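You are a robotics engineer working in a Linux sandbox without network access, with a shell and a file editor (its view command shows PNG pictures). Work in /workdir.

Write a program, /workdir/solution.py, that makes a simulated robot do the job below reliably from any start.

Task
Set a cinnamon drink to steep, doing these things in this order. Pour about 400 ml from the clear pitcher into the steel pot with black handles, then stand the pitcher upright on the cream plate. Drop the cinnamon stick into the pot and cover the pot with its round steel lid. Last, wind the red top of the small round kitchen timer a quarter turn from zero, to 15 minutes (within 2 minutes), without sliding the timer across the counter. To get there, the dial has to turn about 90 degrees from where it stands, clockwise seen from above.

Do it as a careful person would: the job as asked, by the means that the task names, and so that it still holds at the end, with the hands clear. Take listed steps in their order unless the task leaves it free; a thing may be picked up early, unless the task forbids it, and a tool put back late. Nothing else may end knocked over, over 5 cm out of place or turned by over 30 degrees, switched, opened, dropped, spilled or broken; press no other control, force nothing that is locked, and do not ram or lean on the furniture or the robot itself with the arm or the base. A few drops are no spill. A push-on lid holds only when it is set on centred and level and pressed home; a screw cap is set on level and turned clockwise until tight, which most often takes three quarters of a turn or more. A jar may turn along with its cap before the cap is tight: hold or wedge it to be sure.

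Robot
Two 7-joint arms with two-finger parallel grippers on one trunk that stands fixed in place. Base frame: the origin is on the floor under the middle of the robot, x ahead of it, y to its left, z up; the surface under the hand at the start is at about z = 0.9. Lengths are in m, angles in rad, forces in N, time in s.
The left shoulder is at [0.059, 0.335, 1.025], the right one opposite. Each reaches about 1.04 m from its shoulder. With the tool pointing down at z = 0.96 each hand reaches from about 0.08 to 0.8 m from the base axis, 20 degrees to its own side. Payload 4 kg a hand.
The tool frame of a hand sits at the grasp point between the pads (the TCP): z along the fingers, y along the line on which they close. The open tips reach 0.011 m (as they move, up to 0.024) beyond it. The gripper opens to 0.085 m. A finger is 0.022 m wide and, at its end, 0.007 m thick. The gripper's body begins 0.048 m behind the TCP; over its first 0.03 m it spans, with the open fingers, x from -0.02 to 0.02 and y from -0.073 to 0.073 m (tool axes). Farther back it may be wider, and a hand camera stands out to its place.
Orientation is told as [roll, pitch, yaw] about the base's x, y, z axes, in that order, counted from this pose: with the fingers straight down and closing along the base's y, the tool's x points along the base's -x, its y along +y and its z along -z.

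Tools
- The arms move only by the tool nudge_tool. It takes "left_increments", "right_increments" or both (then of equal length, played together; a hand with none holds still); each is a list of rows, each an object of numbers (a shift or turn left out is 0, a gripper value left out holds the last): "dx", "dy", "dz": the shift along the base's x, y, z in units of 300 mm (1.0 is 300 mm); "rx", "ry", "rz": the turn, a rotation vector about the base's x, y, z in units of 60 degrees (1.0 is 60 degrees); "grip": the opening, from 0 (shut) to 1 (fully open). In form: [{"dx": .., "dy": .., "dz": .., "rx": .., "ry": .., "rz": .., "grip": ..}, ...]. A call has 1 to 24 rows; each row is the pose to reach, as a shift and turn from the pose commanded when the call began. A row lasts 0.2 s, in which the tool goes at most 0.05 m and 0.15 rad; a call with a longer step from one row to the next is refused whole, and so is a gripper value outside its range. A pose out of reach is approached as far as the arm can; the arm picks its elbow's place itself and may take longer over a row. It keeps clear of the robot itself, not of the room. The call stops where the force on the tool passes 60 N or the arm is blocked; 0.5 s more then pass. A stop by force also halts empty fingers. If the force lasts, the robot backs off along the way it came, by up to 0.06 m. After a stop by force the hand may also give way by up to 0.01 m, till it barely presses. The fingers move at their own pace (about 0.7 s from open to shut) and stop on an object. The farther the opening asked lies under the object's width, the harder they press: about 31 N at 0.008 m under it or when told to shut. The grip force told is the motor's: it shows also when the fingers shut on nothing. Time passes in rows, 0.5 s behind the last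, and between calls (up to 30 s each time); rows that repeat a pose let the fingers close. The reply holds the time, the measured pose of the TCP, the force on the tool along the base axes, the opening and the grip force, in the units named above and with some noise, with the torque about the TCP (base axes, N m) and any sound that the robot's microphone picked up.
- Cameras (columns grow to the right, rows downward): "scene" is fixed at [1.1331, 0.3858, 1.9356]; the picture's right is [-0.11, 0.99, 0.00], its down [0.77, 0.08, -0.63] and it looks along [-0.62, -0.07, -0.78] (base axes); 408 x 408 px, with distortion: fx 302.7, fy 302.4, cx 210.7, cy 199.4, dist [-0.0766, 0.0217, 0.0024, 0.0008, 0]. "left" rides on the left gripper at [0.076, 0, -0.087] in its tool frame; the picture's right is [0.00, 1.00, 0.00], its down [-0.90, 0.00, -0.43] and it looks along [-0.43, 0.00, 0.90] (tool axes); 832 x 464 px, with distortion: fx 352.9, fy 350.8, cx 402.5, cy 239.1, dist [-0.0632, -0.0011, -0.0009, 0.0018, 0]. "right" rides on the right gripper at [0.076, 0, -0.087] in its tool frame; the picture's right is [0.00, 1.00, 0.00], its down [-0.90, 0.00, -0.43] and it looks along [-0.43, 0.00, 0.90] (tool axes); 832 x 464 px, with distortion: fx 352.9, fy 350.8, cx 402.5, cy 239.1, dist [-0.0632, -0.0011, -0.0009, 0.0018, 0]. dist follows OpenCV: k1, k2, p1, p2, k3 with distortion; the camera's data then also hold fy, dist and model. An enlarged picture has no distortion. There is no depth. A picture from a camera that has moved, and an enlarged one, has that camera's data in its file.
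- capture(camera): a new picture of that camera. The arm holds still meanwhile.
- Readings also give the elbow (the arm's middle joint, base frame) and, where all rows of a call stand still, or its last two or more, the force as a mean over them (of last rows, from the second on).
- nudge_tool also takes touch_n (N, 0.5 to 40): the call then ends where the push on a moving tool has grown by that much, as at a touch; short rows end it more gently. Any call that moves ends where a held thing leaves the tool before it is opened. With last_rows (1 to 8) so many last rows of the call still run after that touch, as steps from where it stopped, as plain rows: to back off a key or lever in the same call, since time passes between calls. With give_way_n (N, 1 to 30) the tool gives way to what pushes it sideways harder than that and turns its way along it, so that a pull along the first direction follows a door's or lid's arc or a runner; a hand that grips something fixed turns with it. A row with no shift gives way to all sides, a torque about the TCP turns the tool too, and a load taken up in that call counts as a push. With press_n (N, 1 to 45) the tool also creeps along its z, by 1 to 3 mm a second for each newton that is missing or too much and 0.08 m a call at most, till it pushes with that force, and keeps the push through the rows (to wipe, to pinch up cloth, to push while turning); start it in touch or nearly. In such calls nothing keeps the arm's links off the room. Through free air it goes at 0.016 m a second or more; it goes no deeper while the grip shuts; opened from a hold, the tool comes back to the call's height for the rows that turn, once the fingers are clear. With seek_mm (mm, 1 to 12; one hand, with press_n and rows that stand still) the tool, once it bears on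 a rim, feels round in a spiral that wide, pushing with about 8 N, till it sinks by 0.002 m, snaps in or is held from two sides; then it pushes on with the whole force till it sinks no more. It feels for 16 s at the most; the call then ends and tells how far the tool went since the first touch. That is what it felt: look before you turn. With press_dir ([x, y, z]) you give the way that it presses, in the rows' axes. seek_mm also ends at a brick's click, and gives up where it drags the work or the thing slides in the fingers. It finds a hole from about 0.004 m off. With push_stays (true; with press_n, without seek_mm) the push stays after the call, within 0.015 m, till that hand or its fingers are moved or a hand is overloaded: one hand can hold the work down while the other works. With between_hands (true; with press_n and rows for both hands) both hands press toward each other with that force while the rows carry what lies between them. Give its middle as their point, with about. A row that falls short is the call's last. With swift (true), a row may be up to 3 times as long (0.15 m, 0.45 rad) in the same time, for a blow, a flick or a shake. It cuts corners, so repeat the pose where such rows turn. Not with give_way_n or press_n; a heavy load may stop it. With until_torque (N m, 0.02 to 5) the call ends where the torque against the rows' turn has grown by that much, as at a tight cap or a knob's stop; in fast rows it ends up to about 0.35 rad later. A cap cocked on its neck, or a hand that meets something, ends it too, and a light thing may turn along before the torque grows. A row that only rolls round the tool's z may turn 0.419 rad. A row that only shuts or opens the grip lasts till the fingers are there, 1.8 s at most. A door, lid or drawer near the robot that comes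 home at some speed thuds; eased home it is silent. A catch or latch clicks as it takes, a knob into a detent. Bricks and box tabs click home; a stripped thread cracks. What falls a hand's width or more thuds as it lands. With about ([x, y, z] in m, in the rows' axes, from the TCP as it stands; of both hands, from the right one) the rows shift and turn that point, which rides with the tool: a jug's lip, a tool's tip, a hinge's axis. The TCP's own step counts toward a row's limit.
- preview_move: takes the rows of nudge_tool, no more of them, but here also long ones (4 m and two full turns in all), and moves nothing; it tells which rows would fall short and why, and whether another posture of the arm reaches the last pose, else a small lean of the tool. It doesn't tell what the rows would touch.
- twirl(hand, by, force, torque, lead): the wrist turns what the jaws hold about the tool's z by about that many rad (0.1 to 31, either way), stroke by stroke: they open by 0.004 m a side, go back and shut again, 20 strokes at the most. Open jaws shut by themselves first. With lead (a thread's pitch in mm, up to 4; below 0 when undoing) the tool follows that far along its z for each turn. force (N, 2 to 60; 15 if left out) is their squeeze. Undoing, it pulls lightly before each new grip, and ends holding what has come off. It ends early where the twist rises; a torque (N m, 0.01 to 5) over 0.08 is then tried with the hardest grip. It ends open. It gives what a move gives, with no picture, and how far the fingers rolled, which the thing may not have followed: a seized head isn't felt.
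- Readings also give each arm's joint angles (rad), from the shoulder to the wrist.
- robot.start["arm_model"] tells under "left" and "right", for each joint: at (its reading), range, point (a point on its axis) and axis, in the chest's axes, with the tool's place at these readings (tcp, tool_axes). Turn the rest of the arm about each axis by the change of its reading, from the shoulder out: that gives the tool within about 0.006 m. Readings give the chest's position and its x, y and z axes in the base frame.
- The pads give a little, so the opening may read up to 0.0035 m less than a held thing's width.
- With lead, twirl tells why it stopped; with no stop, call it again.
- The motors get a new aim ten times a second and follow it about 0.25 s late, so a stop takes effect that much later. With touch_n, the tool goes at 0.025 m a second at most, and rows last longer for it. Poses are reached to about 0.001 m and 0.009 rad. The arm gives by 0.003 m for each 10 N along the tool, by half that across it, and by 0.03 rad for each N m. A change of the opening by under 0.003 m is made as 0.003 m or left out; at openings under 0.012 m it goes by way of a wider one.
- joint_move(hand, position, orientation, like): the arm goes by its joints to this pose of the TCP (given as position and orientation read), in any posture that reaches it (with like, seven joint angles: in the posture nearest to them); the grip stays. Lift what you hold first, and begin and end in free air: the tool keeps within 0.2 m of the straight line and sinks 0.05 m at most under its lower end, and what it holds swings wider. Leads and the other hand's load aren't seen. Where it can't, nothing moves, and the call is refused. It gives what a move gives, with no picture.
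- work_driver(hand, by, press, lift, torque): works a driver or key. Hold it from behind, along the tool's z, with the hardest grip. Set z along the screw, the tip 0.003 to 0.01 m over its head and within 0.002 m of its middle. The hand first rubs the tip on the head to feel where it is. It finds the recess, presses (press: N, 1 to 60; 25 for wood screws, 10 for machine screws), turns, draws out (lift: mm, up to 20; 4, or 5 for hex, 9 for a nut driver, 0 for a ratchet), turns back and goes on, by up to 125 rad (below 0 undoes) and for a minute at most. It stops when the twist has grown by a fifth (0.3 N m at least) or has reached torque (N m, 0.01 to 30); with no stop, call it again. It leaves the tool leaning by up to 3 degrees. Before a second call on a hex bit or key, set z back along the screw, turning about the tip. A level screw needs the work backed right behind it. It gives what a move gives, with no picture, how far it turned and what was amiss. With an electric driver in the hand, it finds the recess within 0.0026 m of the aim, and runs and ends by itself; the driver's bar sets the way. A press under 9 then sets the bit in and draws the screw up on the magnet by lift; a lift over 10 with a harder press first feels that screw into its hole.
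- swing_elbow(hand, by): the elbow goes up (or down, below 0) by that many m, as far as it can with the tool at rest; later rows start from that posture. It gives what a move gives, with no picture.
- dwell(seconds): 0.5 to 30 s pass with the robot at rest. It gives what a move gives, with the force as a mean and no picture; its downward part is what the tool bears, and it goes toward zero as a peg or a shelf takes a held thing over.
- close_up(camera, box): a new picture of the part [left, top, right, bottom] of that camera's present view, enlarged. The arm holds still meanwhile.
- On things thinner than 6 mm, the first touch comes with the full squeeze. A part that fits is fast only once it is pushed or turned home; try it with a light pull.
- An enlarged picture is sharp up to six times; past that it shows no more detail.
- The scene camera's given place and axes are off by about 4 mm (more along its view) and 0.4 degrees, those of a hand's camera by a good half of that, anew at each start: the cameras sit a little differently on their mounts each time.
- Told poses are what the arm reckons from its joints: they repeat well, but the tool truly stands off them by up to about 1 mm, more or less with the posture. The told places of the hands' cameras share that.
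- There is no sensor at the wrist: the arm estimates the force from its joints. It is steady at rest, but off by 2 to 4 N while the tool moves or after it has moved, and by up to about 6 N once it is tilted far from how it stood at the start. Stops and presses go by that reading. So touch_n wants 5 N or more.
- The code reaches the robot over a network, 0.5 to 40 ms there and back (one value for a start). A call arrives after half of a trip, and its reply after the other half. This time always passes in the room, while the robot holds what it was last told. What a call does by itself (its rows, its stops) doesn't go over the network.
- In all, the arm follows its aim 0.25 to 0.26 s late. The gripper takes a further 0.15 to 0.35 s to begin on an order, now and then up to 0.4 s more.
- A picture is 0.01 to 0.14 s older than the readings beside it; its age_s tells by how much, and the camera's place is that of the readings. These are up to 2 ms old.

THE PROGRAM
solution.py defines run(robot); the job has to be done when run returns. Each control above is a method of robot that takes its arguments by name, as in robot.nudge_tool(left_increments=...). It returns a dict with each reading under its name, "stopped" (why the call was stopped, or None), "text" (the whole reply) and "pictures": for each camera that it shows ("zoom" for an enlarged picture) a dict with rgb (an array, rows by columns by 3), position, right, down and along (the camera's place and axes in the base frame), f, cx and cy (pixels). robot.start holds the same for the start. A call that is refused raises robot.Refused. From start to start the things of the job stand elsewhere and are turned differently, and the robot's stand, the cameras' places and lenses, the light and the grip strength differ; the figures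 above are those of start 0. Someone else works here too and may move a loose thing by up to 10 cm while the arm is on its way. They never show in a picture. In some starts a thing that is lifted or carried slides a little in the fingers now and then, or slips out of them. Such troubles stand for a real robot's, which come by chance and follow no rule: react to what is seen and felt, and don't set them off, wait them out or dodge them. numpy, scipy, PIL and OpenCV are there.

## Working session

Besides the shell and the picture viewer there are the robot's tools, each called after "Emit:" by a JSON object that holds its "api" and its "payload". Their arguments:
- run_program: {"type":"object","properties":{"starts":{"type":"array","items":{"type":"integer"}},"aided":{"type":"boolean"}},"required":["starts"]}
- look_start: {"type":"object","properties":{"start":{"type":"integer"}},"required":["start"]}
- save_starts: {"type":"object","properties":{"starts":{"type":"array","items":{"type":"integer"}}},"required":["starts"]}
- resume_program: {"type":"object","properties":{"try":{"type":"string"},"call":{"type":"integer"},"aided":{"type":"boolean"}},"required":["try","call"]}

Start 0 reads:
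clock: 0.0
left_position: [0.3521, 0.4144, 1.2193]
left_orientation: [0.0, 0.0, 0.0]
left_contact_force: [0.0, 0.0, 0.0]
left_ft_torque: [0.0, 0.0, 0.0]
left_opening: 0.085
left_grip_force: 0.0
left_joint angles: [-0.101, -0.003, 0.185, 1.307, 0.002, 1.838, -2.857]
left_elbow: [0.059, 0.3351, 1.446]
right_position: [0.3751, 0.032, 1.2194]
right_orientation: [0.002, -0.002, 0.0]
right_contact_force: [0.0, 0.0, 0.0]
right_ft_torque: [0.0, 0.0, 0.0]
right_opening: 0.085
right_grip_force: 0.0
right_joint angles: [0.866, 0.476, 0.031, 0.667, -0.016, 1.997, 2.299]
right_elbow: [0.189, -0.1862, 1.3991]
chest position: [0.0001, -0.0001, 1.0248]
chest axes: [[1.0, -0.0002, 0.0], [0.0002, 1.0, 0.0], [0.0, 0.0, 1.0]]
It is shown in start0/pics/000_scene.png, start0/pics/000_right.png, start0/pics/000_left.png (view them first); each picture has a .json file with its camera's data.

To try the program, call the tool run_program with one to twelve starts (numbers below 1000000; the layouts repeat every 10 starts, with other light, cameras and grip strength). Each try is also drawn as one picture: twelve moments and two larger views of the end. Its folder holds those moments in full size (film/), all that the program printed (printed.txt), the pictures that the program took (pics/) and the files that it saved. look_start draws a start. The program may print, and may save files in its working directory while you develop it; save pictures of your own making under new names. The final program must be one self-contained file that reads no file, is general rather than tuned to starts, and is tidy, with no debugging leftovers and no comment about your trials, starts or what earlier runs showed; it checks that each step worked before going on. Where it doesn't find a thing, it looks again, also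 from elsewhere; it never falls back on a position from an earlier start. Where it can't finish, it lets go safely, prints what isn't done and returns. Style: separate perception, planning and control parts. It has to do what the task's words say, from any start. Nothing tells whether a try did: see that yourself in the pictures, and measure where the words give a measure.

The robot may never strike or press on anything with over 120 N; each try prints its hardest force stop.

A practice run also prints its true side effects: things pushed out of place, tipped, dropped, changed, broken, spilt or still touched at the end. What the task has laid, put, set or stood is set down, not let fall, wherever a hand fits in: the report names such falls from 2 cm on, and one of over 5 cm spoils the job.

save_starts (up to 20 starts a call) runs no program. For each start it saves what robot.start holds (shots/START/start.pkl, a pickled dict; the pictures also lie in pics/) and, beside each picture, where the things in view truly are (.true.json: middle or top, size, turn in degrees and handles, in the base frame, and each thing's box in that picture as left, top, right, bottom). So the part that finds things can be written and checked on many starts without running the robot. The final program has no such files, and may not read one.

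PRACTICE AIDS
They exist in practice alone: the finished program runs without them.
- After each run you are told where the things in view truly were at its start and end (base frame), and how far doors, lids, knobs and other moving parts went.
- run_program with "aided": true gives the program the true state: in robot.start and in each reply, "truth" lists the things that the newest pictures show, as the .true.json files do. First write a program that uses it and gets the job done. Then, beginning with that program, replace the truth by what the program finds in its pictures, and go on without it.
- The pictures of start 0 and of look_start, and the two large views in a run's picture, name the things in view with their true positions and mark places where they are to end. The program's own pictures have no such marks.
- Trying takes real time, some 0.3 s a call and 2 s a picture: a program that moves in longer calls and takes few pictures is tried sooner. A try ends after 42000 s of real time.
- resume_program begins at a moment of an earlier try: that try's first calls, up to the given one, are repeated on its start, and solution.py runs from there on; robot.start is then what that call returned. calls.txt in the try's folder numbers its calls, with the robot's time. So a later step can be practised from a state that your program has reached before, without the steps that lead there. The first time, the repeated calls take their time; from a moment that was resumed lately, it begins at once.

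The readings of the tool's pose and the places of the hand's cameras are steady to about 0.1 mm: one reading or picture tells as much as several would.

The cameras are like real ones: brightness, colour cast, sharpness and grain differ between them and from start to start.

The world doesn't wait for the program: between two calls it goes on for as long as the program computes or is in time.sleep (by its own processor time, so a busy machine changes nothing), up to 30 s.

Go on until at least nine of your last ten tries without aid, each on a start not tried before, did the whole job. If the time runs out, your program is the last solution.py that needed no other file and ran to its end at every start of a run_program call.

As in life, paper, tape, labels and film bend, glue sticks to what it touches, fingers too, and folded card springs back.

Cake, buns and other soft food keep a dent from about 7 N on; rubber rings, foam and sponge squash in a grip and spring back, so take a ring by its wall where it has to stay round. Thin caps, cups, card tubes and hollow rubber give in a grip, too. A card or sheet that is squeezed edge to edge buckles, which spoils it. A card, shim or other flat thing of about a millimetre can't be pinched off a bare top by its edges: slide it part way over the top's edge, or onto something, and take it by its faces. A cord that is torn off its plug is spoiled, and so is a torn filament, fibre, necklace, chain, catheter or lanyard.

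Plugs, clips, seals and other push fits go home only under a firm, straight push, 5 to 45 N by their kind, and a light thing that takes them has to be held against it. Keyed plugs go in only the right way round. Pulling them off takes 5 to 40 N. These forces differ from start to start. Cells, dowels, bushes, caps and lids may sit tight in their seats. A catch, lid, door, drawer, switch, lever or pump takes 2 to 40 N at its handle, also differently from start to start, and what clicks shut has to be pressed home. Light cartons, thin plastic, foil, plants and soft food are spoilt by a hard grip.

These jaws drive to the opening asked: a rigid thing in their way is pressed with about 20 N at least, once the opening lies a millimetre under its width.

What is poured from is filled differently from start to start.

```bash
cd /workdir; ls -laR . | head -50; cat start0/pics/*.json; nproc; python3 -V; pip list 2>/dev/null
```

```text
.:
total 16
drwxr-xr-x  4 agent agent 4096 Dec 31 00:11 .
drwxr-xr-x 22 root  root  4096 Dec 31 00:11 ..
drwxr-xr-x  2 agent agent 4096 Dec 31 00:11 pics
drwxr-xr-x  3 agent agent 4096 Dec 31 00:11 start0

./pics:
total 8
drwxr-xr-x 2 agent agent 4096 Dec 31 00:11 .
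drwxr-xr-x 4 agent agent 4096 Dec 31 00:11 ..

./start0:
total 12
drwxr-xr-x 3 agent agent 4096 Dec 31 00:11 .
drwxr-xr-x 4 agent agent 4096 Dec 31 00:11 ..
drwxr-xr-x 2 agent agent 4096 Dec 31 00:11 pics

./start0/pics:
total 1248
drwxr-xr-x 2 agent agent   4096 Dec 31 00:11 .
drwxr-xr-x 3 agent agent   4096 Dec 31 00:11 ..
-rw-r--r-- 1 agent agent    275 Jan  1  1970 000_left.json
-rw-r--r-- 1 agent agent 430991 Jan  1  1970 000_left.png
-rw-r--r-- 1 agent agent    272 Jan  1  1970 000_right.json
-rw-r--r-- 1 agent agent 540462 Jan  1  1970 000_right.png
-rw-r--r-- 1 agent agent    275 Jan  1  1970 000_scene.json
-rw-r--r-- 1 agent agent 279412 Jan  1  1970 000_scene.png
{"position": [0.2764, 0.4145, 1.3041], "right": [0.0011, 1.0, 0.0009], "down": [0.9017, -0.0014, 0.4322], "along": [0.4322, 0.0004, -0.9017], "f": 352.9, "cx": 402.5, "cy": 239.1, "fy": 350.8, "dist": [-0.0632, -0.0011, -0.0009, 0.0018, 0], "model": "radial", "age_s": 0.019}{"position": [0.299, 0.032, 1.3075], "right": [0.0025, 1.0, 0.0017], "down": [0.9015, -0.003, 0.4329], "along": [0.4329, 0.0004, -0.9015], "f": 352.9, "cx": 402.5, "cy": 239.1, "fy": 350.8, "dist": [-0.0632, -0.0011, -0.0009, 0.0018, 0], "model": "radial", "age_s": 0.022}{"position": [1.1331, 0.3858, 1.9356], "right": [-0.1068, 0.9943, 0.0], "down": [0.7738, 0.0831, -0.6279], "along": [-0.6243, -0.067, -0.7783], "f": 302.7, "cx": 210.7, "cy": 199.4, "fy": 302.4, "dist": [-0.0766, 0.0217, 0.0024, 0.0008, 0], "model": "radial", "age_s": 0.038}2
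Python 3.13.15
```

View /workdir/start0/pics/000_scene.png

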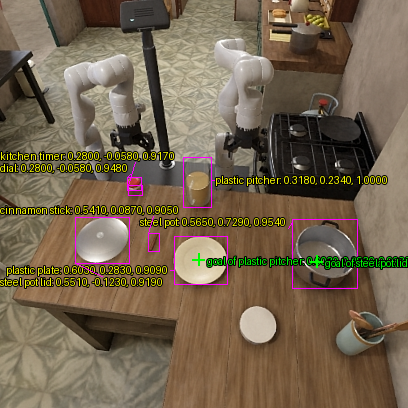

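View /workdir/start0/pics/000_right.png

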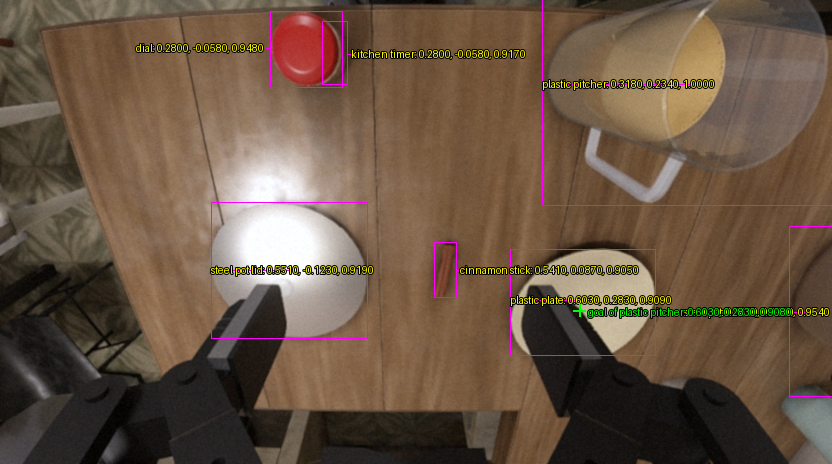

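View /workdir/start0/pics/000_left.png

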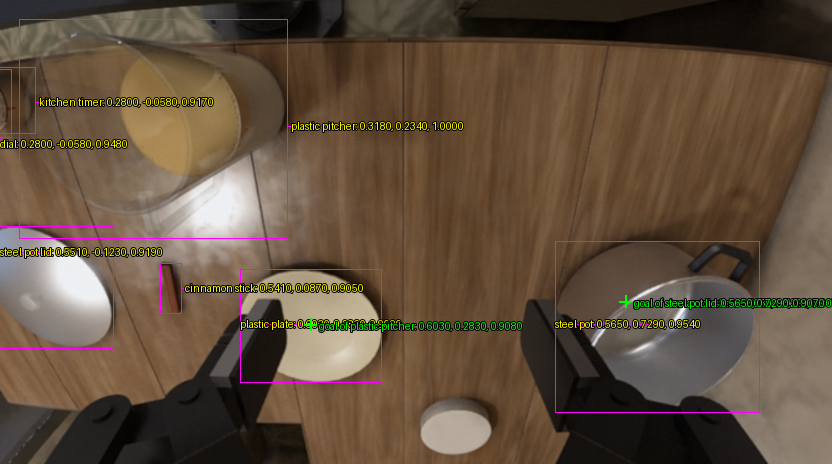

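Emit:
{"api": "save_starts", "payload": {"starts": [0,1,2,3,4,5,6,7,8,9,10,11,12,13,14,15,16,17,18,19]}}

```text
shots/0: start.pkl, pics/000_scene.true.json, pics/000_right.true.json, pics/000_left.true.json
shots/1: start.pkl, pics/000_scene.true.json, pics/000_right.true.json, pics/000_left.true.json
shots/2: start.pkl, pics/000_scene.true.json, pics/000_right.true.json, pics/000_left.true.json
start 3: the simulator could not run this start; take another
shots/4: start.pkl, pics/000_scene.true.json, pics/000_right.true.json, pics/000_left.true.json
shots/5: start.pkl, pics/000_scene.true.json, pics/000_right.true.json, pics/000_left.true.json
shots/6: start.pkl, pics/000_scene.true.json, pics/000_right.true.json, pics/000_left.true.json
shots/7: start.pkl, pics/000_scene.true.json, pics/000_right.true.json, pics/000_left.true.json
shots/8: start.pkl, pics/000_scene.true.json, pics/000_right.true.json, pics/000_left.true.json
shots/9: start.pkl, pics/000_scene.true.json, pics/000_right.true.json, pics/000_left.true.json
shots/10: start.pkl, pics/000_scene.true.json, pics/000_right.true.json, pics/000_left.true.json
shots/11: start.pkl, pics/000_scene.true.json, pics/000_right.true.json, pics/000_left.true.json
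shots/12: start.pkl, pics/000_scene.true.json, pics/000_right.true.json, pics/000_left.true.json
start 13: the simulator could not run this start; take another
shots/14: start.pkl, pics/000_scene.true.json, pics/000_right.true.json, pics/000_left.true.json
shots/15: start.pkl, pics/000_scene.true.json, pics/000_right.true.json, pics/000_left.true.json
shots/16: start.pkl, pics/000_scene.true.json, pics/000_right.true.json, pics/000_left.true.json
shots/17: start.pkl, pics/000_scene.true.json, pics/000_right.true.json, pics/000_left.true.json
shots/18: start.pkl, pics/000_scene.true.json, pics/000_right.true.json, pics/000_left.true.json
shots/19: start.pkl, pics/000_scene.true.json, pics/000_right.true.json, pics/000_left.true.json
```

```bash
cd /workdir; ls -R shots/0; cat shots/0/pics/*.true.json; python3 -c "
import pickle
d=pickle.load(open('shots/0/start.pkl','rb'))
for k,v in d.items():
    if k=='pictures':
        for c,p in v.items(): print(c,{a:(b if a!='rgb' else b.shape) for a,b in p.items()})
    else: print(k,repr(v))
"; python3 -c "import numpy,scipy,cv2,PIL;print(numpy.__version__,scipy.__version__,cv2.__version__,PIL.__version__)"; python3 -c "import matplotlib; print('mpl')"; python3 -c "import sklearn"; python3 -c "import torch"; which gcc g++
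```

```text
shots/0:
pics
start.pkl

shots/0/pics:
000_left.json
000_left.png
000_left.true.json
000_right.json
000_right.png
000_right.true.json
000_scene.json
000_scene.png
000_scene.true.json
{"time_s": 0.0, "things": [{"name": "plastic pitcher", "centre": [0.318, 0.234, 1.0], "size": [0.147, 0.11, 0.2], "yaw": 180.0, "tilt": 0, "foot_top_z": [0.9, 1.1], "box": [19, 19, 287, 238]}, {"name": "steel pot", "centre": [0.565, 0.729, 0.954], "size": [0.286, 0.206, 0.108], "yaw": 164.0, "tilt": 0, "foot_top_z": [0.9, 1.008], "box": [555, 241, 759, 412]}, {"name": "plastic plate", "centre": [0.603, 0.283, 0.909], "size": [0.2, 0.2, 0.018], "yaw": -4.0, "tilt": 0, "foot_top_z": [0.9, 0.918], "box": [240, 269, 381, 382]}, {"name": "cinnamon stick", "centre": [0.541, 0.087, 0.905], "size": [0.08, 0.016, 0.01], "yaw": -7.0, "tilt": 0, "foot_top_z": [0.9, 0.91], "box": [160, 263, 181, 313]}, {"name": "steel pot lid", "centre": [0.551, -0.123, 0.919], "size": [0.212, 0.212, 0.039], "yaw": -175.0, "tilt": 0, "foot_top_z": [0.9, 0.939], "handles": [[0.551, -0.123, 0.935]], "box": [-17, 226, 113, 348]}, {"name": "dial", "centre": [0.28, -0.058, 0.948], "moves": "turns", "axis": [0.0, 0.0, -1.0], "pivot": [0.28, -0.058, 0.939], "now": 0.0, "shut_open": [0.0, 355.0], "box": [-43, 69, 11, 137]}, {"name": "kitchen timer", "centre": [0.28, -0.058, 0.917], "size": [0.062, 0.062, 0.034], "yaw": 164.0, "tilt": 0, "foot_top_z": [0.9, 0.934], "box": [-24, 67, 35, 133]}]}{"time_s": 0.0, "things": [{"name": "plastic pitcher", "centre": [0.318, 0.234, 1.0], "size": [0.147, 0.11, 0.2], "yaw": 180.0, "tilt": 0, "foot_top_z": [0.9, 1.1], "box": [542, -40, 841, 205]}, {"name": "steel pot", "centre": [0.565, 0.729, 0.954], "size": [0.286, 0.206, 0.108], "yaw": 164.0, "tilt": 0, "foot_top_z": [0.9, 1.008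], "box": [789, 226, 861, 396]}, {"name": "plastic plate", "centre": [0.603, 0.283, 0.909], "size": [0.2, 0.2, 0.018], "yaw": -4.0, "tilt": 0, "foot_top_z": [0.9, 0.918], "box": [510, 249, 655, 355]}, {"name": "cinnamon stick", "centre": [0.541, 0.087, 0.905], "size": [0.08, 0.016, 0.01], "yaw": -7.0, "tilt": 0, "foot_top_z": [0.9, 0.91], "box": [434, 242, 456, 297]}, {"name": "steel pot lid", "centre": [0.551, -0.123, 0.919], "size": [0.212, 0.212, 0.039], "yaw": -175.0, "tilt": 0, "foot_top_z": [0.9, 0.939], "handles": [[0.551, -0.123, 0.935]], "box": [211, 202, 367, 338]}, {"name": "dial", "centre": [0.28, -0.058, 0.948], "moves": "turns", "axis": [0.0, 0.0, -1.0], "pivot": [0.28, -0.058, 0.939], "now": 0.0, "shut_open": [0.0, 355.0], "box": [270, 11, 342, 87]}, {"name": "kitchen timer", "centre": [0.28, -0.058, 0.917], "size": [0.062, 0.062, 0.034], "yaw": 164.0, "tilt": 0, "foot_top_z": [0.9, 0.934], "box": [322, 21, 347, 84]}]}{"time_s": 0.0, "things": [{"name": "plastic pitcher", "centre": [0.318, 0.234, 1.0], "size": [0.147, 0.11, 0.2], "yaw": 180.0, "tilt": 0, "foot_top_z": [0.9, 1.1], "box": [183, 157, 211, 207]}, {"name": "steel pot", "centre": [0.565, 0.729, 0.954], "size": [0.286, 0.206, 0.108], "yaw": 164.0, "tilt": 0, "foot_top_z": [0.9, 1.008], "box": [292, 219, 357, 288]}, {"name": "plastic plate", "centre": [0.603, 0.283, 0.909], "size": [0.2, 0.2, 0.018], "yaw": -4.0, "tilt": 0, "foot_top_z": [0.9, 0.918], "box": [174, 236, 227, 284]}, {"name": "cinnamon stick", "centre": [0.541, 0.087, 0.905], "size": [0.08, 0.016, 0.01], "yaw": -7.0, "tilt": 0, "foot_top_z": [0.9, 0.91], "box": [148, 233, 159, 251]}, {"name": "steel pot lid", "centre": [0.551, -0.123, 0.919], "size": [0.212, 0.212, 0.039], "yaw": -175.0, "tilt": 0, "foot_top_z": [0.9, 0.939], "handles":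 [[0.551, -0.123, 0.935]], "box": [75, 217, 129, 263]}, {"name": "dial", "centre": [0.28, -0.058, 0.948], "moves": "turns", "axis": [0.0, 0.0, -1.0], "pivot": [0.28, -0.058, 0.939], "now": 0.0, "shut_open": [0.0, 355.0], "box": [127, 177, 141, 190]}, {"name": "kitchen timer", "centre": [0.28, -0.058, 0.917], "size": [0.062, 0.062, 0.034], "yaw": 164.0, "tilt": 0, "foot_top_z": [0.9, 0.934], "box": [128, 185, 142, 195]}]}stopped None
text 'clock: 0.0\nleft_position: [0.3521, 0.4144, 1.2193]\nleft_orientation: [0.0, 0.0, 0.0]\nleft_contact_force: [0.0, 0.0, 0.0]\nleft_ft_torque: [0.0, 0.0, 0.0]\nleft_opening: 0.085\nleft_grip_force: 0.0\nleft_joint angles: [-0.101, -0.003, 0.185, 1.307, 0.002, 1.838, -2.857]\nleft_elbow: [0.059, 0.3351, 1.446]\nright_position: [0.3751, 0.032, 1.2194]\nright_orientation: [0.002, -0.002, 0.0]\nright_contact_force: [0.0, 0.0, 0.0]\nright_ft_torque: [0.0, 0.0, 0.0]\nright_opening: 0.085\nright_grip_force: 0.0\nright_joint angles: [0.866, 0.476, 0.031, 0.667, -0.016, 1.997, 2.299]\nright_elbow: [0.189, -0.1862, 1.3991]\nchest position: [0.0001, -0.0001, 1.0248]\nchest axes: [[1.0, -0.0002, 0.0], [0.0002, 1.0, 0.0], [0.0, 0.0, 1.0]]'
clock 0.0
left_position [0.3521, 0.4144, 1.2193]
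left_orientation [0.0, 0.0, 0.0]
left_contact_force [0.0, 0.0, 0.0]
left_ft_torque [0.0, 0.0, 0.0]
left_opening 0.085
left_grip_force 0.0
left_joint angles [-0.101, -0.003, 0.185, 1.307, 0.002, 1.838, -2.857]
left_elbow [0.059, 0.3351, 1.446]
right_position [0.3751, 0.032, 1.2194]
right_orientation [0.002, -0.002, 0.0]
right_contact_force [0.0, 0.0, 0.0]
right_ft_torque [0.0, 0.0, 0.0]
right_opening 0.085
right_grip_force 0.0
right_joint angles [0.866, 0.476, 0.031, 0.667, -0.016, 1.997, 2.299]
right_elbow [0.189, -0.1862, 1.3991]
chest position [0.0001, -0.0001, 1.0248]
chest axes [[1.0, -0.0002, 0.0], [0.0002, 1.0, 0.0], [0.0, 0.0, 1.0]]
scene {'position': array([1.1331, 0.3858, 1.9356]), 'right': array([-0.1068,  0.9943,  0.    ]), 'down': array([ 0.7738,  0.0831, -0.6279]), 'along': array([-0.6243, -0.067 , -0.7783]), 'f': 302.7, 'cx': 210.7, 'cy': 199.4, 'fy': 302.4, 'dist': array([-0.0766,  0.0217,  0.0024,  0.0008,  0.    ]), 'model': 'radial', 'age_s': 0.038, 'rgb': (408, 408, 3)}
right {'position': array([0.299 , 0.032 , 1.3075]), 'right': array([0.0025, 1.    , 0.0017]), 'down': array([ 0.9015, -0.003 ,  0.4329]), 'along': array([ 4.329e-01,  4.000e-04, -9.015e-01]), 'f': 352.9, 'cx': 402.5, 'cy': 239.1, 'fy': 350.8, 'dist': array([-0.0632, -0.0011, -0.0009,  0.0018,  0.    ]), 'model': 'radial', 'age_s': 0.022, 'rgb': (464, 832, 3)}
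left {'position': array([0.2764, 0.4145, 1.3041]), 'right': array([1.1e-03, 1.0e+00, 9.0e-04]), 'down': array([ 0.9017, -0.0014,  0.4322]), 'along': array([ 4.322e-01,  4.000e-04, -9.017e-01]), 'f': 352.9, 'cx': 402.5, 'cy': 239.1, 'fy': 350.8, 'dist': array([-0.0632, -0.0011, -0.0009,  0.0018,  0.    ]), 'model': 'radial', 'age_s': 0.019, 'rgb': (464, 832, 3)}
arm_model {'left': {'at': [-0.10071, -0.00419, 0.18413, 1.3076, 0.00105, 1.83731, -2.85728], 'range': [[-3.05433, 3.05433], [-2.19911, 2.19911], [-3.05433, 3.05433], [0.03491, 2.53073], [-3.05433, 3.05433], [-2.04204, 2.04204], [-3.05433, 3.05433]], 'point': [[0.06, 0.33, -0.1284], [0.0595, 0.3353, 0.0], [0.058, 0.3416, 0.2104], [0.0589, 0.3354, 0.4208], [0.2536, 0.3858, 0.4758], [0.3517, 0.4144, 0.5038], [0.3518, 0.4143, 0.3363]], 'axis': [[0.0, 0.0, -1.0], [-0.1006, 0.9949, 0.0], [-0.0041, -0.0004, 1.0], [-0.2811, 0.9597, -0.0008], [0.9256, 0.2713, 0.264], [-0.2813, 0.9596, 0.0002], [0.0006, 0.0004, -1.0]], 'slides': [False, False, False, False, False, False, False], 'tcp': [0.3519, 0.4144, 0.1943], 'tool_axes': [[-1.0, -0.0009, -0.0006], [-0.0009, 1.0, 0.0004], [0.0006, 0.0004, -1.0]]}, 'right': {'at': [0.86516, 0.47682, 0.03211, 0.66619, -0.01606, 1.99718, 2.2979], 'range': [[-3.05433, 3.05433], [-2.19911, 2.19911], [-3.05433, 3.05433], [0.03491, 2.53073], [-3.05433, 3.05433], [-2.04204, 2.04204], [-3.05433, 3.05433]], 'point': [[0.06, -0.33, -0.1284], [0.0641, -0.3335, 0.0], [0.1316, -0.2641, 0.1869], [0.1895, -0.1863, 0.3737], [0.3108, -0.0404, 0.4601], [0.3748, 0.0316, 0.5041], [0.3748, 0.032, 0.3367]], 'axis': [[0.0, 0.0, 1.0], [-0.7612, 0.6485, 0.0], [-0.2977, -0.3494, -0.8885], [-0.7423, 0.6699, -0.0147], [-0.605, -0.6795, -0.415], [-0.7468, 0.665, -0.0002], [-0.0012, -0.0011, 1.0]], 'slides': [False, False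, False, False, False, False, False], 'tcp': [0.375, 0.0321, 0.1946], 'tool_axes': [[-1.0, 0.0004, -0.0012], [0.0004, 1.0, 0.0011], [0.0012, 0.0011, -1.0]]}}
2.3.5 1.16.1 4.12.0 12.3.0Traceback (most recent call last):
  File "<string>", line 1, in <module>
    import matplotlib; print('mpl')
    ^^^^^^^^^^^^^^^^^
ModuleNotFoundError: No module named 'matplotlib'
Traceback (most recent call last):
  File "<string>", line 1, in <module>
    import sklearn
ModuleNotFoundError: No module named 'sklearn'
Traceback (most recent call last):
  File "<string>", line 1, in <module>
    import torch
ModuleNotFoundError: No module named 'torch'
which: no gcc in (/usr/local/sbin:/usr/local/bin:/usr/sbin:/usr/bin:/sbin:/bin)
which: no g++ in (/usr/local/sbin:/usr/local/bin:/usr/sbin:/usr/bin:/sbin:/bin)
```

```bash
cd /workdir; mkdir -p dev; cat > dev/list.py <<'E'
import pickle,json,glob,os,sys
import numpy as np, cv2
ids=sorted(int(os.path.basename(p)) for p in glob.glob('shots/*'))
for i in ids:
    if not os.path.exists(f'shots/{i}/start.pkl'): continue
    d=pickle.load(open(f'shots/{i}/start.pkl','rb'))
    print(i,d['left_position'],d['right_position'],d['chest position'],d['pictures']['scene']['position'],d['pictures']['scene']['f'],d['pictures']['left']['f'],d['pictures']['right']['f'], d['pictures']['scene']['rgb'].shape, d['pictures']['left']['rgb'].shape)
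    for t in json.load(open(f'shots/{i}/pics/000_scene.true.json'))['things']:
        print('    ',t['name'],t['centre'],t.get('size'),t.get('yaw'),t.get('foot_top_z'),t.get('handles',''))
E
python3 dev/list.py
cat > dev/mont.py <<'E'
import pickle,cv2,numpy as np,os
for cam,cols in (('scene',3),('left',2),('right',2)):
  for nm,ids in (('a',[0,1,2,4,5,6,7,8,9]),('b',[10,11,12,14,15,16,17,18,19])):
    ims=[pickle.load(open(f'shots/{i}/start.pkl','rb'))['pictures'][cam]['rgb'][:,:,::-1] for i in ids]
    if cam=='scene': ims=[cv2.resize(m,None,fx=1.5,fy=1.5,interpolation=cv2.INTER_CUBIC) for m in ims]
    while len(ims)%cols: ims.append(ims[0]*0)
    cv2.imwrite(f'dev/m_{cam}_{nm}.png',np.vstack([np.hstack(ims[k:k+cols]) for k in range(0,len(ims),cols)]))
E
python3 dev/mont.py
```

```text
0 [0.3521, 0.4144, 1.2193] [0.3751, 0.032, 1.2194] [0.0001, -0.0001, 1.0248] [1.1331 0.3858 1.9356] 302.7 352.9 352.9 (408, 408, 3) (464, 832, 3)
     plastic pitcher [0.318, 0.234, 1.0] [0.147, 0.11, 0.2] 180.0 [0.9, 1.1] 
     steel pot [0.565, 0.729, 0.954] [0.286, 0.206, 0.108] 164.0 [0.9, 1.008] 
     plastic plate [0.603, 0.283, 0.909] [0.2, 0.2, 0.018] -4.0 [0.9, 0.918] 
     cinnamon stick [0.541, 0.087, 0.905] [0.08, 0.016, 0.01] -7.0 [0.9, 0.91] 
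     steel pot lid [0.551, -0.123, 0.919] [0.212, 0.212, 0.039] -175.0 [0.9, 0.939] [[0.551, -0.123, 0.935]]
     dial [0.28, -0.058, 0.948] None None None 
     kitchen timer [0.28, -0.058, 0.917] [0.062, 0.062, 0.034] 164.0 [0.9, 0.934] 
1 [0.3111, 0.4451, 1.2188] [0.3736, -0.3359, 1.2184] [-0.0, -0.0, 1.0248] [ 0.8839 -0.6231  2.1966] 405.9 352.9 352.9 (408, 408, 3) (464, 832, 3)
     plastic pitcher [0.252, 0.313, 1.0] [0.147, 0.11, 0.2] 75.0 [0.9, 1.1] 
     steel pot [0.34, 0.665, 0.954] [0.286, 0.206, 0.108] -117.0 [0.9, 1.008] 
     plastic plate [0.588, 0.112, 0.909] [0.2, 0.2, 0.018] -161.0 [0.9, 0.918] 
     cinnamon stick [0.279, 0.061, 0.905] [0.08, 0.016, 0.01] 119.0 [0.9, 0.91] 
     steel pot lid [0.49, -0.209, 0.919] [0.212, 0.212, 0.039] 163.0 [0.9, 0.939] [[0.49, -0.209, 0.935]]
     dial [0.4, -0.011, 0.948] None None None 
     kitchen timer [0.4, -0.011, 0.917] [0.062, 0.062, 0.034] -137.0 [0.9, 0.934] 
2 [0.3346, 0.3152, 1.2187] [0.3761, -0.0123, 1.2189] [-0.0001, 0.0001, 1.0248] [1.4184 0.3196 1.7211] 280.3 352.9 352.9 (408, 408, 3) (464, 832, 3)
     plastic pitcher [0.403, 0.119, 1.0] [0.147, 0.11, 0.2] -119.0 [0.9, 1.1] 
     steel pot [0.469, 0.651, 0.954] [0.286, 0.206, 0.108] -82.0 [0.9, 1.008] 
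     plastic plate [0.67, 0.09, 0.909] [0.2, 0.2, 0.018] 88.0 [0.9, 0.918] 
     cinnamon stick [0.221, 0.221, 0.905] [0.08, 0.016, 0.01] 23.0 [0.9, 0.91] 
     steel pot lid [0.635, -0.263, 0.919] [0.212, 0.212, 0.039] 118.0 [0.9, 0.939] [[0.635, -0.263, 0.935]]
     dial [0.302, -0.327, 0.948] None None None 
     kitchen timer [0.302, -0.327, 0.917] [0.062, 0.062, 0.034] 85.0 [0.9, 0.934] 
4 [0.3489, 0.4163, 1.2191] [0.3757, 0.0203, 1.2194] [-0.0, -0.0, 1.0249] [ 0.8862 -0.3098  1.8354] 325.9 352.9 352.9 (408, 408, 3) (464, 832, 3)
     plastic pitcher [0.419, 0.339, 1.0] [0.147, 0.11, 0.2] -137.0 [0.9, 1.1] 
     steel pot [0.546, 0.831, 0.954] [0.286, 0.206, 0.108] 90.0 [0.9, 1.008] 
     plastic plate [0.653, 0.399, 0.909] [0.2, 0.2, 0.018] 5.0 [0.9, 0.918] 
     cinnamon stick [0.603, 0.231, 0.905] [0.08, 0.016, 0.01] -163.0 [0.9, 0.91] 
     steel pot lid [0.52, -0.05, 0.919] [0.212, 0.212, 0.039] 107.0 [0.9, 0.939] [[0.52, -0.05, 0.935]]
     dial [0.368, 0.162, 0.948] None None None 
     kitchen timer [0.368, 0.162, 0.917] [0.062, 0.062, 0.034] -83.0 [0.9, 0.934] 
5 [0.3327, 0.43, 1.2189] [0.3758, 0.0125, 1.2188] [0.0001, 0.0, 1.0249] [1.4365 0.1023 1.7131] 297.5 352.9 352.9 (408, 408, 3) (464, 832, 3)
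     plastic pitcher [0.485, 0.336, 1.0] [0.147, 0.11, 0.2] -91.0 [0.9, 1.1] 
     steel pot [0.606, 0.673, 0.954] [0.286, 0.206, 0.108] -115.0 [0.9, 1.008] 
     plastic plate [0.746, 0.26, 0.909] [0.2, 0.2, 0.018] 0.0 [0.9, 0.918] 
     cinnamon stick [0.321, 0.125, 0.905] [0.08, 0.016, 0.01] -64.0 [0.9, 0.91] 
     steel pot lid [0.654, -0.199, 0.919] [0.212, 0.212, 0.039] -167.0 [0.9, 0.939] [[0.654, -0.199, 0.935]]
     dial [0.421, -0.109, 0.948] None None None 
     kitchen timer [0.421, -0.109, 0.917] [0.062, 0.062, 0.034] -99.0 [0.9, 0.934] 
6 [0.3428, 0.3067, 1.219] [0.3761, -0.0126, 1.2197] [-0.0002, -0.0002, 1.0246] [ 1.1516 -1.0493  2.2446] 513.7 352.9 352.9 (408, 408, 3) (464, 832, 3)
     plastic pitcher [0.349, 0.115, 1.0] [0.147, 0.11, 0.2] -2.0 [0.9, 1.1] 
     steel pot [0.547, 0.451, 0.954] [0.286, 0.206, 0.108] 98.0 [0.9, 1.008] 
     plastic plate [0.58, 0.152, 0.909] [0.2, 0.2, 0.018] 100.0 [0.9, 0.918] 
     cinnamon stick [0.29, -0.01, 0.905] [0.08, 0.016, 0.01] 156.0 [0.9, 0.91] 
     steel pot lid [0.666, -0.17, 0.919] [0.212, 0.212, 0.039] 2.0 [0.9, 0.939] [[0.666, -0.17, 0.935]]
     dial [0.323, -0.162, 0.948] None None None 
     kitchen timer [0.323, -0.162, 0.917] [0.062, 0.062, 0.034] -52.0 [0.9, 0.934] 
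7 [0.3336, 0.4287, 1.219] [0.3741, -0.3353, 1.2192] [-0.0, 0.0002, 1.0248] [ 1.019  -0.1805  1.9349] 315.6 352.9 352.9 (408, 408, 3) (464, 832, 3)
     plastic pitcher [0.328, 0.309, 1.0] [0.147, 0.11, 0.2] -160.0 [0.9, 1.1] 
     steel pot [0.371, 0.681, 0.954] [0.286, 0.206, 0.108] -126.0 [0.9, 1.008] 
     plastic plate [0.62, 0.334, 0.909] [0.2, 0.2, 0.018] 70.0 [0.9, 0.918] 
     cinnamon stick [0.439, 0.178, 0.905] [0.08, 0.016, 0.01] 116.0 [0.9, 0.91] 
     steel pot lid [0.437, -0.16, 0.919] [0.212, 0.212, 0.039] -15.0 [0.9, 0.939] [[0.437, -0.16, 0.935]]
     dial [0.296, 0.05, 0.948] None None None 
     kitchen timer [0.296, 0.05, 0.917] [0.062, 0.062, 0.034] 111.0 [0.9, 0.934] 
8 [0.2963, 0.4556, 1.2191] [0.3695, 0.0667, 1.2181] [-0.0001, -0.0, 1.0247] [ 0.7051 -0.3495  2.0886] 294.4 352.9 352.9 (408, 408, 3) (464, 832, 3)
     plastic pitcher [0.319, 0.21, 1.0] [0.147, 0.11, 0.2] -81.0 [0.9, 1.1] 
     steel pot [0.601, 0.777, 0.954] [0.286, 0.206, 0.108] 139.0 [0.9, 1.008] 
     plastic plate [0.538, 0.271, 0.909] [0.2, 0.2, 0.018] -179.0 [0.9, 0.918] 
     cinnamon stick [0.566, 0.053, 0.905] [0.08, 0.016, 0.01] -128.0 [0.9, 0.91] 
     steel pot lid [0.548, -0.245, 0.919] [0.212, 0.212, 0.039] 15.0 [0.9, 0.939] [[0.548, -0.245, 0.935]]
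     dial [0.361, -0.206, 0.948] None None None 
     kitchen timer [0.361, -0.206, 0.917] [0.062, 0.062, 0.034] 170.0 [0.9, 0.934] 
9 [0.2951, 0.4561, 1.2185] [0.3742, 0.0383, 1.2193] [-0.0, -0.0, 1.0247] [ 0.7842 -0.415   1.7657] 297.2 352.9 352.9 (408, 408, 3) (464, 832, 3)
     plastic pitcher [0.413, 0.39, 1.0] [0.147, 0.11, 0.2] -86.0 [0.9, 1.1] 
     steel pot [0.525, 0.843, 0.954] [0.286, 0.206, 0.108] 11.0 [0.9, 1.008] 
     plastic plate [0.607, 0.311, 0.909] [0.2, 0.2, 0.018] 94.0 [0.9, 0.918] 
     cinnamon stick [0.395, 0.155, 0.905] [0.08, 0.016, 0.01] 97.0 [0.9, 0.91] 
     steel pot lid [0.672, 0.05, 0.919] [0.212, 0.212, 0.039] 65.0 [0.9, 0.939] [[0.672, 0.05, 0.935]]
     dial [0.35, 0.016, 0.948] None None None 
     kitchen timer [0.35, 0.016, 0.917] [0.062, 0.062, 0.034] 27.0 [0.9, 0.934] 
10 [0.302, 0.3477, 1.2451] [0.3699, 0.0662, 1.2181] [0.0001, 0.0, 1.0247] [1.1926 0.0733 1.84  ] 290.0 352.9 352.9 (408, 408, 3) (464, 832, 3)
     plastic pitcher [0.318, 0.234, 1.0] [0.147, 0.11, 0.2] 180.0 [0.9, 1.1] 
     steel pot [0.565, 0.729, 0.954] [0.286, 0.206, 0.108] 164.0 [0.9, 1.008] 
     plastic plate [0.603, 0.283, 0.909] [0.2, 0.2, 0.018] -4.0 [0.9, 0.918] 
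     cinnamon stick [0.541, 0.087, 0.905] [0.08, 0.016, 0.01] -7.0 [0.9, 0.91] 
     steel pot lid [0.551, -0.123, 0.919] [0.212, 0.212, 0.039] -175.0 [0.9, 0.939] [[0.551, -0.123, 0.935]]
     dial [0.28, -0.058, 0.948] None None None 
     kitchen timer [0.28, -0.058, 0.917] [0.062, 0.062, 0.034] 164.0 [0.9, 0.934] 
11 [0.3289, 0.4334, 1.2192] [0.3737, -0.3353, 1.219] [0.0, 0.0001, 1.0247] [1.1631 0.2329 1.9298] 314.0 352.9 352.9 (408, 408, 3) (464, 832, 3)
     plastic pitcher [0.255, 0.312, 1.0] [0.147, 0.11, 0.2] 78.0 [0.9, 1.1] 
     steel pot [0.34, 0.665, 0.954] [0.286, 0.206, 0.108] -117.0 [0.9, 1.008] 
     plastic plate [0.588, 0.112, 0.909] [0.2, 0.2, 0.018] -161.0 [0.9, 0.918] 
     cinnamon stick [0.279, 0.061, 0.905] [0.08, 0.016, 0.01] 119.0 [0.9, 0.91] 
     steel pot lid [0.49, -0.209, 0.919] [0.212, 0.212, 0.039] 163.0 [0.9, 0.939] [[0.49, -0.209, 0.935]]
     dial [0.4, -0.011, 0.948] None None None 
     kitchen timer [0.4, -0.011, 0.917] [0.062, 0.062, 0.034] -137.0 [0.9, 0.934] 
12 [0.3139, 0.3369, 1.2575] [0.3762, 0.0071, 1.2185] [-0.0001, 0.0, 1.0249] [ 0.974  -1.0264  1.8703] 423.2 352.9 352.9 (408, 408, 3) (464, 832, 3)
     plastic pitcher [0.403, 0.119, 1.0] [0.147, 0.11, 0.2] -119.0 [0.9, 1.1] 
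     steel pot [0.469, 0.651, 0.954] [0.286, 0.206, 0.108] -82.0 [0.9, 1.008] 
     plastic plate [0.67, 0.09, 0.909] [0.2, 0.2, 0.018] 88.0 [0.9, 0.918] 
     cinnamon stick [0.221, 0.221, 0.905] [0.08, 0.016, 0.01] 23.0 [0.9, 0.91] 
     steel pot lid [0.635, -0.263, 0.919] [0.212, 0.212, 0.039] 118.0 [0.9, 0.939] [[0.635, -0.263, 0.935]]
     dial [0.302, -0.327, 0.948] None None None 
     kitchen timer [0.302, -0.327, 0.917] [0.062, 0.062, 0.034] 85.0 [0.9, 0.934] 
14 [0.306, 0.3433, 1.219] [0.376, 0.0152, 1.2202] [-0.0001, -0.0002, 1.0247] [1.0437 0.0966 1.9955] 279.1 352.9 352.9 (408, 408, 3) (464, 832, 3)
     plastic pitcher [0.419, 0.339, 1.0] [0.147, 0.11, 0.2] -137.0 [0.9, 1.1] 
     steel pot [0.546, 0.831, 0.954] [0.286, 0.206, 0.108] 90.0 [0.9, 1.008] 
     plastic plate [0.653, 0.399, 0.909] [0.2, 0.2, 0.018] 5.0 [0.9, 0.918] 
     cinnamon stick [0.603, 0.231, 0.905] [0.08, 0.016, 0.01] -163.0 [0.9, 0.91] 
     steel pot lid [0.52, -0.05, 0.919] [0.212, 0.212, 0.039] 107.0 [0.9, 0.939] [[0.52, -0.05, 0.935]]
     dial [0.368, 0.162, 0.948] None None None 
     kitchen timer [0.368, 0.162, 0.917] [0.062, 0.062, 0.034] -83.0 [0.9, 0.934] 
15 [0.2914, 0.3558, 1.2545] [0.3753, 0.0195, 1.2189] [-0.0, 0.0, 1.0247] [ 0.8676 -0.5772  1.7947] 309.8 352.9 352.9 (408, 408, 3) (464, 832, 3)
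     plastic pitcher [0.485, 0.336, 1.0] [0.147, 0.11, 0.2] -91.0 [0.9, 1.1] 
     steel pot [0.606, 0.673, 0.954] [0.286, 0.206, 0.108] -115.0 [0.9, 1.008] 
     plastic plate [0.746, 0.26, 0.909] [0.2, 0.2, 0.018] 0.0 [0.9, 0.918] 
     cinnamon stick [0.321, 0.125, 0.905] [0.08, 0.016, 0.01] -64.0 [0.9, 0.91] 
     steel pot lid [0.654, -0.199, 0.919] [0.212, 0.212, 0.039] -167.0 [0.9, 0.939] [[0.654, -0.199, 0.935]]
     dial [0.421, -0.109, 0.948] None None None 
     kitchen timer [0.421, -0.109, 0.917] [0.062, 0.062, 0.034] -99.0 [0.9, 0.934] 
16 [0.2869, 0.2429, 1.2587] [0.3764, -0.0, 1.2194] [0.0, 0.0001, 1.0246] [ 0.9095 -0.3853  1.8821] 333.6 352.9 352.9 (408, 408, 3) (464, 832, 3)
     plastic pitcher [0.349, 0.115, 1.0] [0.147, 0.11, 0.2] -2.0 [0.9, 1.1] 
     steel pot [0.547, 0.451, 0.954] [0.286, 0.206, 0.108] 98.0 [0.9, 1.008] 
     plastic plate [0.58, 0.152, 0.909] [0.2, 0.2, 0.018] 100.0 [0.9, 0.918] 
     cinnamon stick [0.29, -0.01, 0.905] [0.08, 0.016, 0.01] 157.0 [0.9, 0.91] 
     steel pot lid [0.666, -0.17, 0.919] [0.212, 0.212, 0.039] 2.0 [0.9, 0.939] [[0.666, -0.17, 0.935]]
     dial [0.323, -0.162, 0.948] None None None 
     kitchen timer [0.323, -0.162, 0.917] [0.062, 0.062, 0.034] -52.0 [0.9, 0.934] 
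17 [0.2518, 0.3849, 1.2489] [0.3736, -0.3355, 1.1295] [0.0001, -0.0001, 1.0248] [1.1201 0.2139 1.9723] 313.1 352.9 352.9 (408, 408, 3) (464, 832, 3)
     plastic pitcher [0.329, 0.312, 1.0] [0.147, 0.11, 0.2] -166.0 [0.9, 1.1] 
     steel pot [0.371, 0.681, 0.954] [0.286, 0.206, 0.108] -126.0 [0.9, 1.008] 
     plastic plate [0.62, 0.334, 0.909] [0.2, 0.2, 0.018] 70.0 [0.9, 0.918] 
     cinnamon stick [0.439, 0.178, 0.905] [0.08, 0.016, 0.01] 116.0 [0.9, 0.91] 
     steel pot lid [0.437, -0.16, 0.919] [0.212, 0.212, 0.039] -15.0 [0.9, 0.939] [[0.437, -0.16, 0.935]]
     dial [0.296, 0.05, 0.948] None None None 
     kitchen timer [0.296, 0.05, 0.917] [0.062, 0.062, 0.034] 111.0 [0.9, 0.934] 
18 [0.3339, 0.4284, 1.219] [0.3737, -0.3353, 1.129] [0.0001, -0.0001, 1.0248] [ 0.7432 -0.7666  2.1982] 382.9 352.9 352.9 (408, 408, 3) (464, 832, 3)
     plastic pitcher [0.319, 0.211, 1.0] [0.147, 0.11, 0.2] -81.0 [0.9, 1.1] 
     steel pot [0.601, 0.777, 0.954] [0.286, 0.206, 0.108] 139.0 [0.9, 1.008] 
     plastic plate [0.538, 0.271, 0.909] [0.2, 0.2, 0.018] -179.0 [0.9, 0.918] 
     cinnamon stick [0.566, 0.053, 0.905] [0.08, 0.016, 0.01] -128.0 [0.9, 0.91] 
     steel pot lid [0.548, -0.245, 0.919] [0.212, 0.212, 0.039] 15.0 [0.9, 0.939] [[0.548, -0.245, 0.935]]
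     dial [0.361, -0.206, 0.948] None None None 
     kitchen timer [0.361, -0.206, 0.917] [0.062, 0.062, 0.034] 170.0 [0.9, 0.934] 
19 [0.3077, 0.4482, 1.219] [0.376, 0.0116, 1.2191] [0.0, 0.0002, 1.0248] [ 0.6764 -0.226   1.9899] 284.8 352.9 352.9 (408, 408, 3) (464, 832, 3)
     plastic pitcher [0.413, 0.39, 1.0] [0.147, 0.11, 0.2] -86.0 [0.9, 1.1] 
     steel pot [0.525, 0.843, 0.954] [0.286, 0.206, 0.108] 11.0 [0.9, 1.008] 
     plastic plate [0.607, 0.311, 0.909] [0.2, 0.2, 0.018] 94.0 [0.9, 0.918] 
     cinnamon stick [0.395, 0.155, 0.905] [0.08, 0.016, 0.01] 97.0 [0.9, 0.91] 
     steel pot lid [0.672, 0.05, 0.919] [0.212, 0.212, 0.039] 65.0 [0.9, 0.939] [[0.672, 0.05, 0.935]]
     dial [0.35, 0.016, 0.948] None None None 
     kitchen timer [0.35, 0.016, 0.917] [0.062, 0.062, 0.034] 27.0 [0.9, 0.934] 
```

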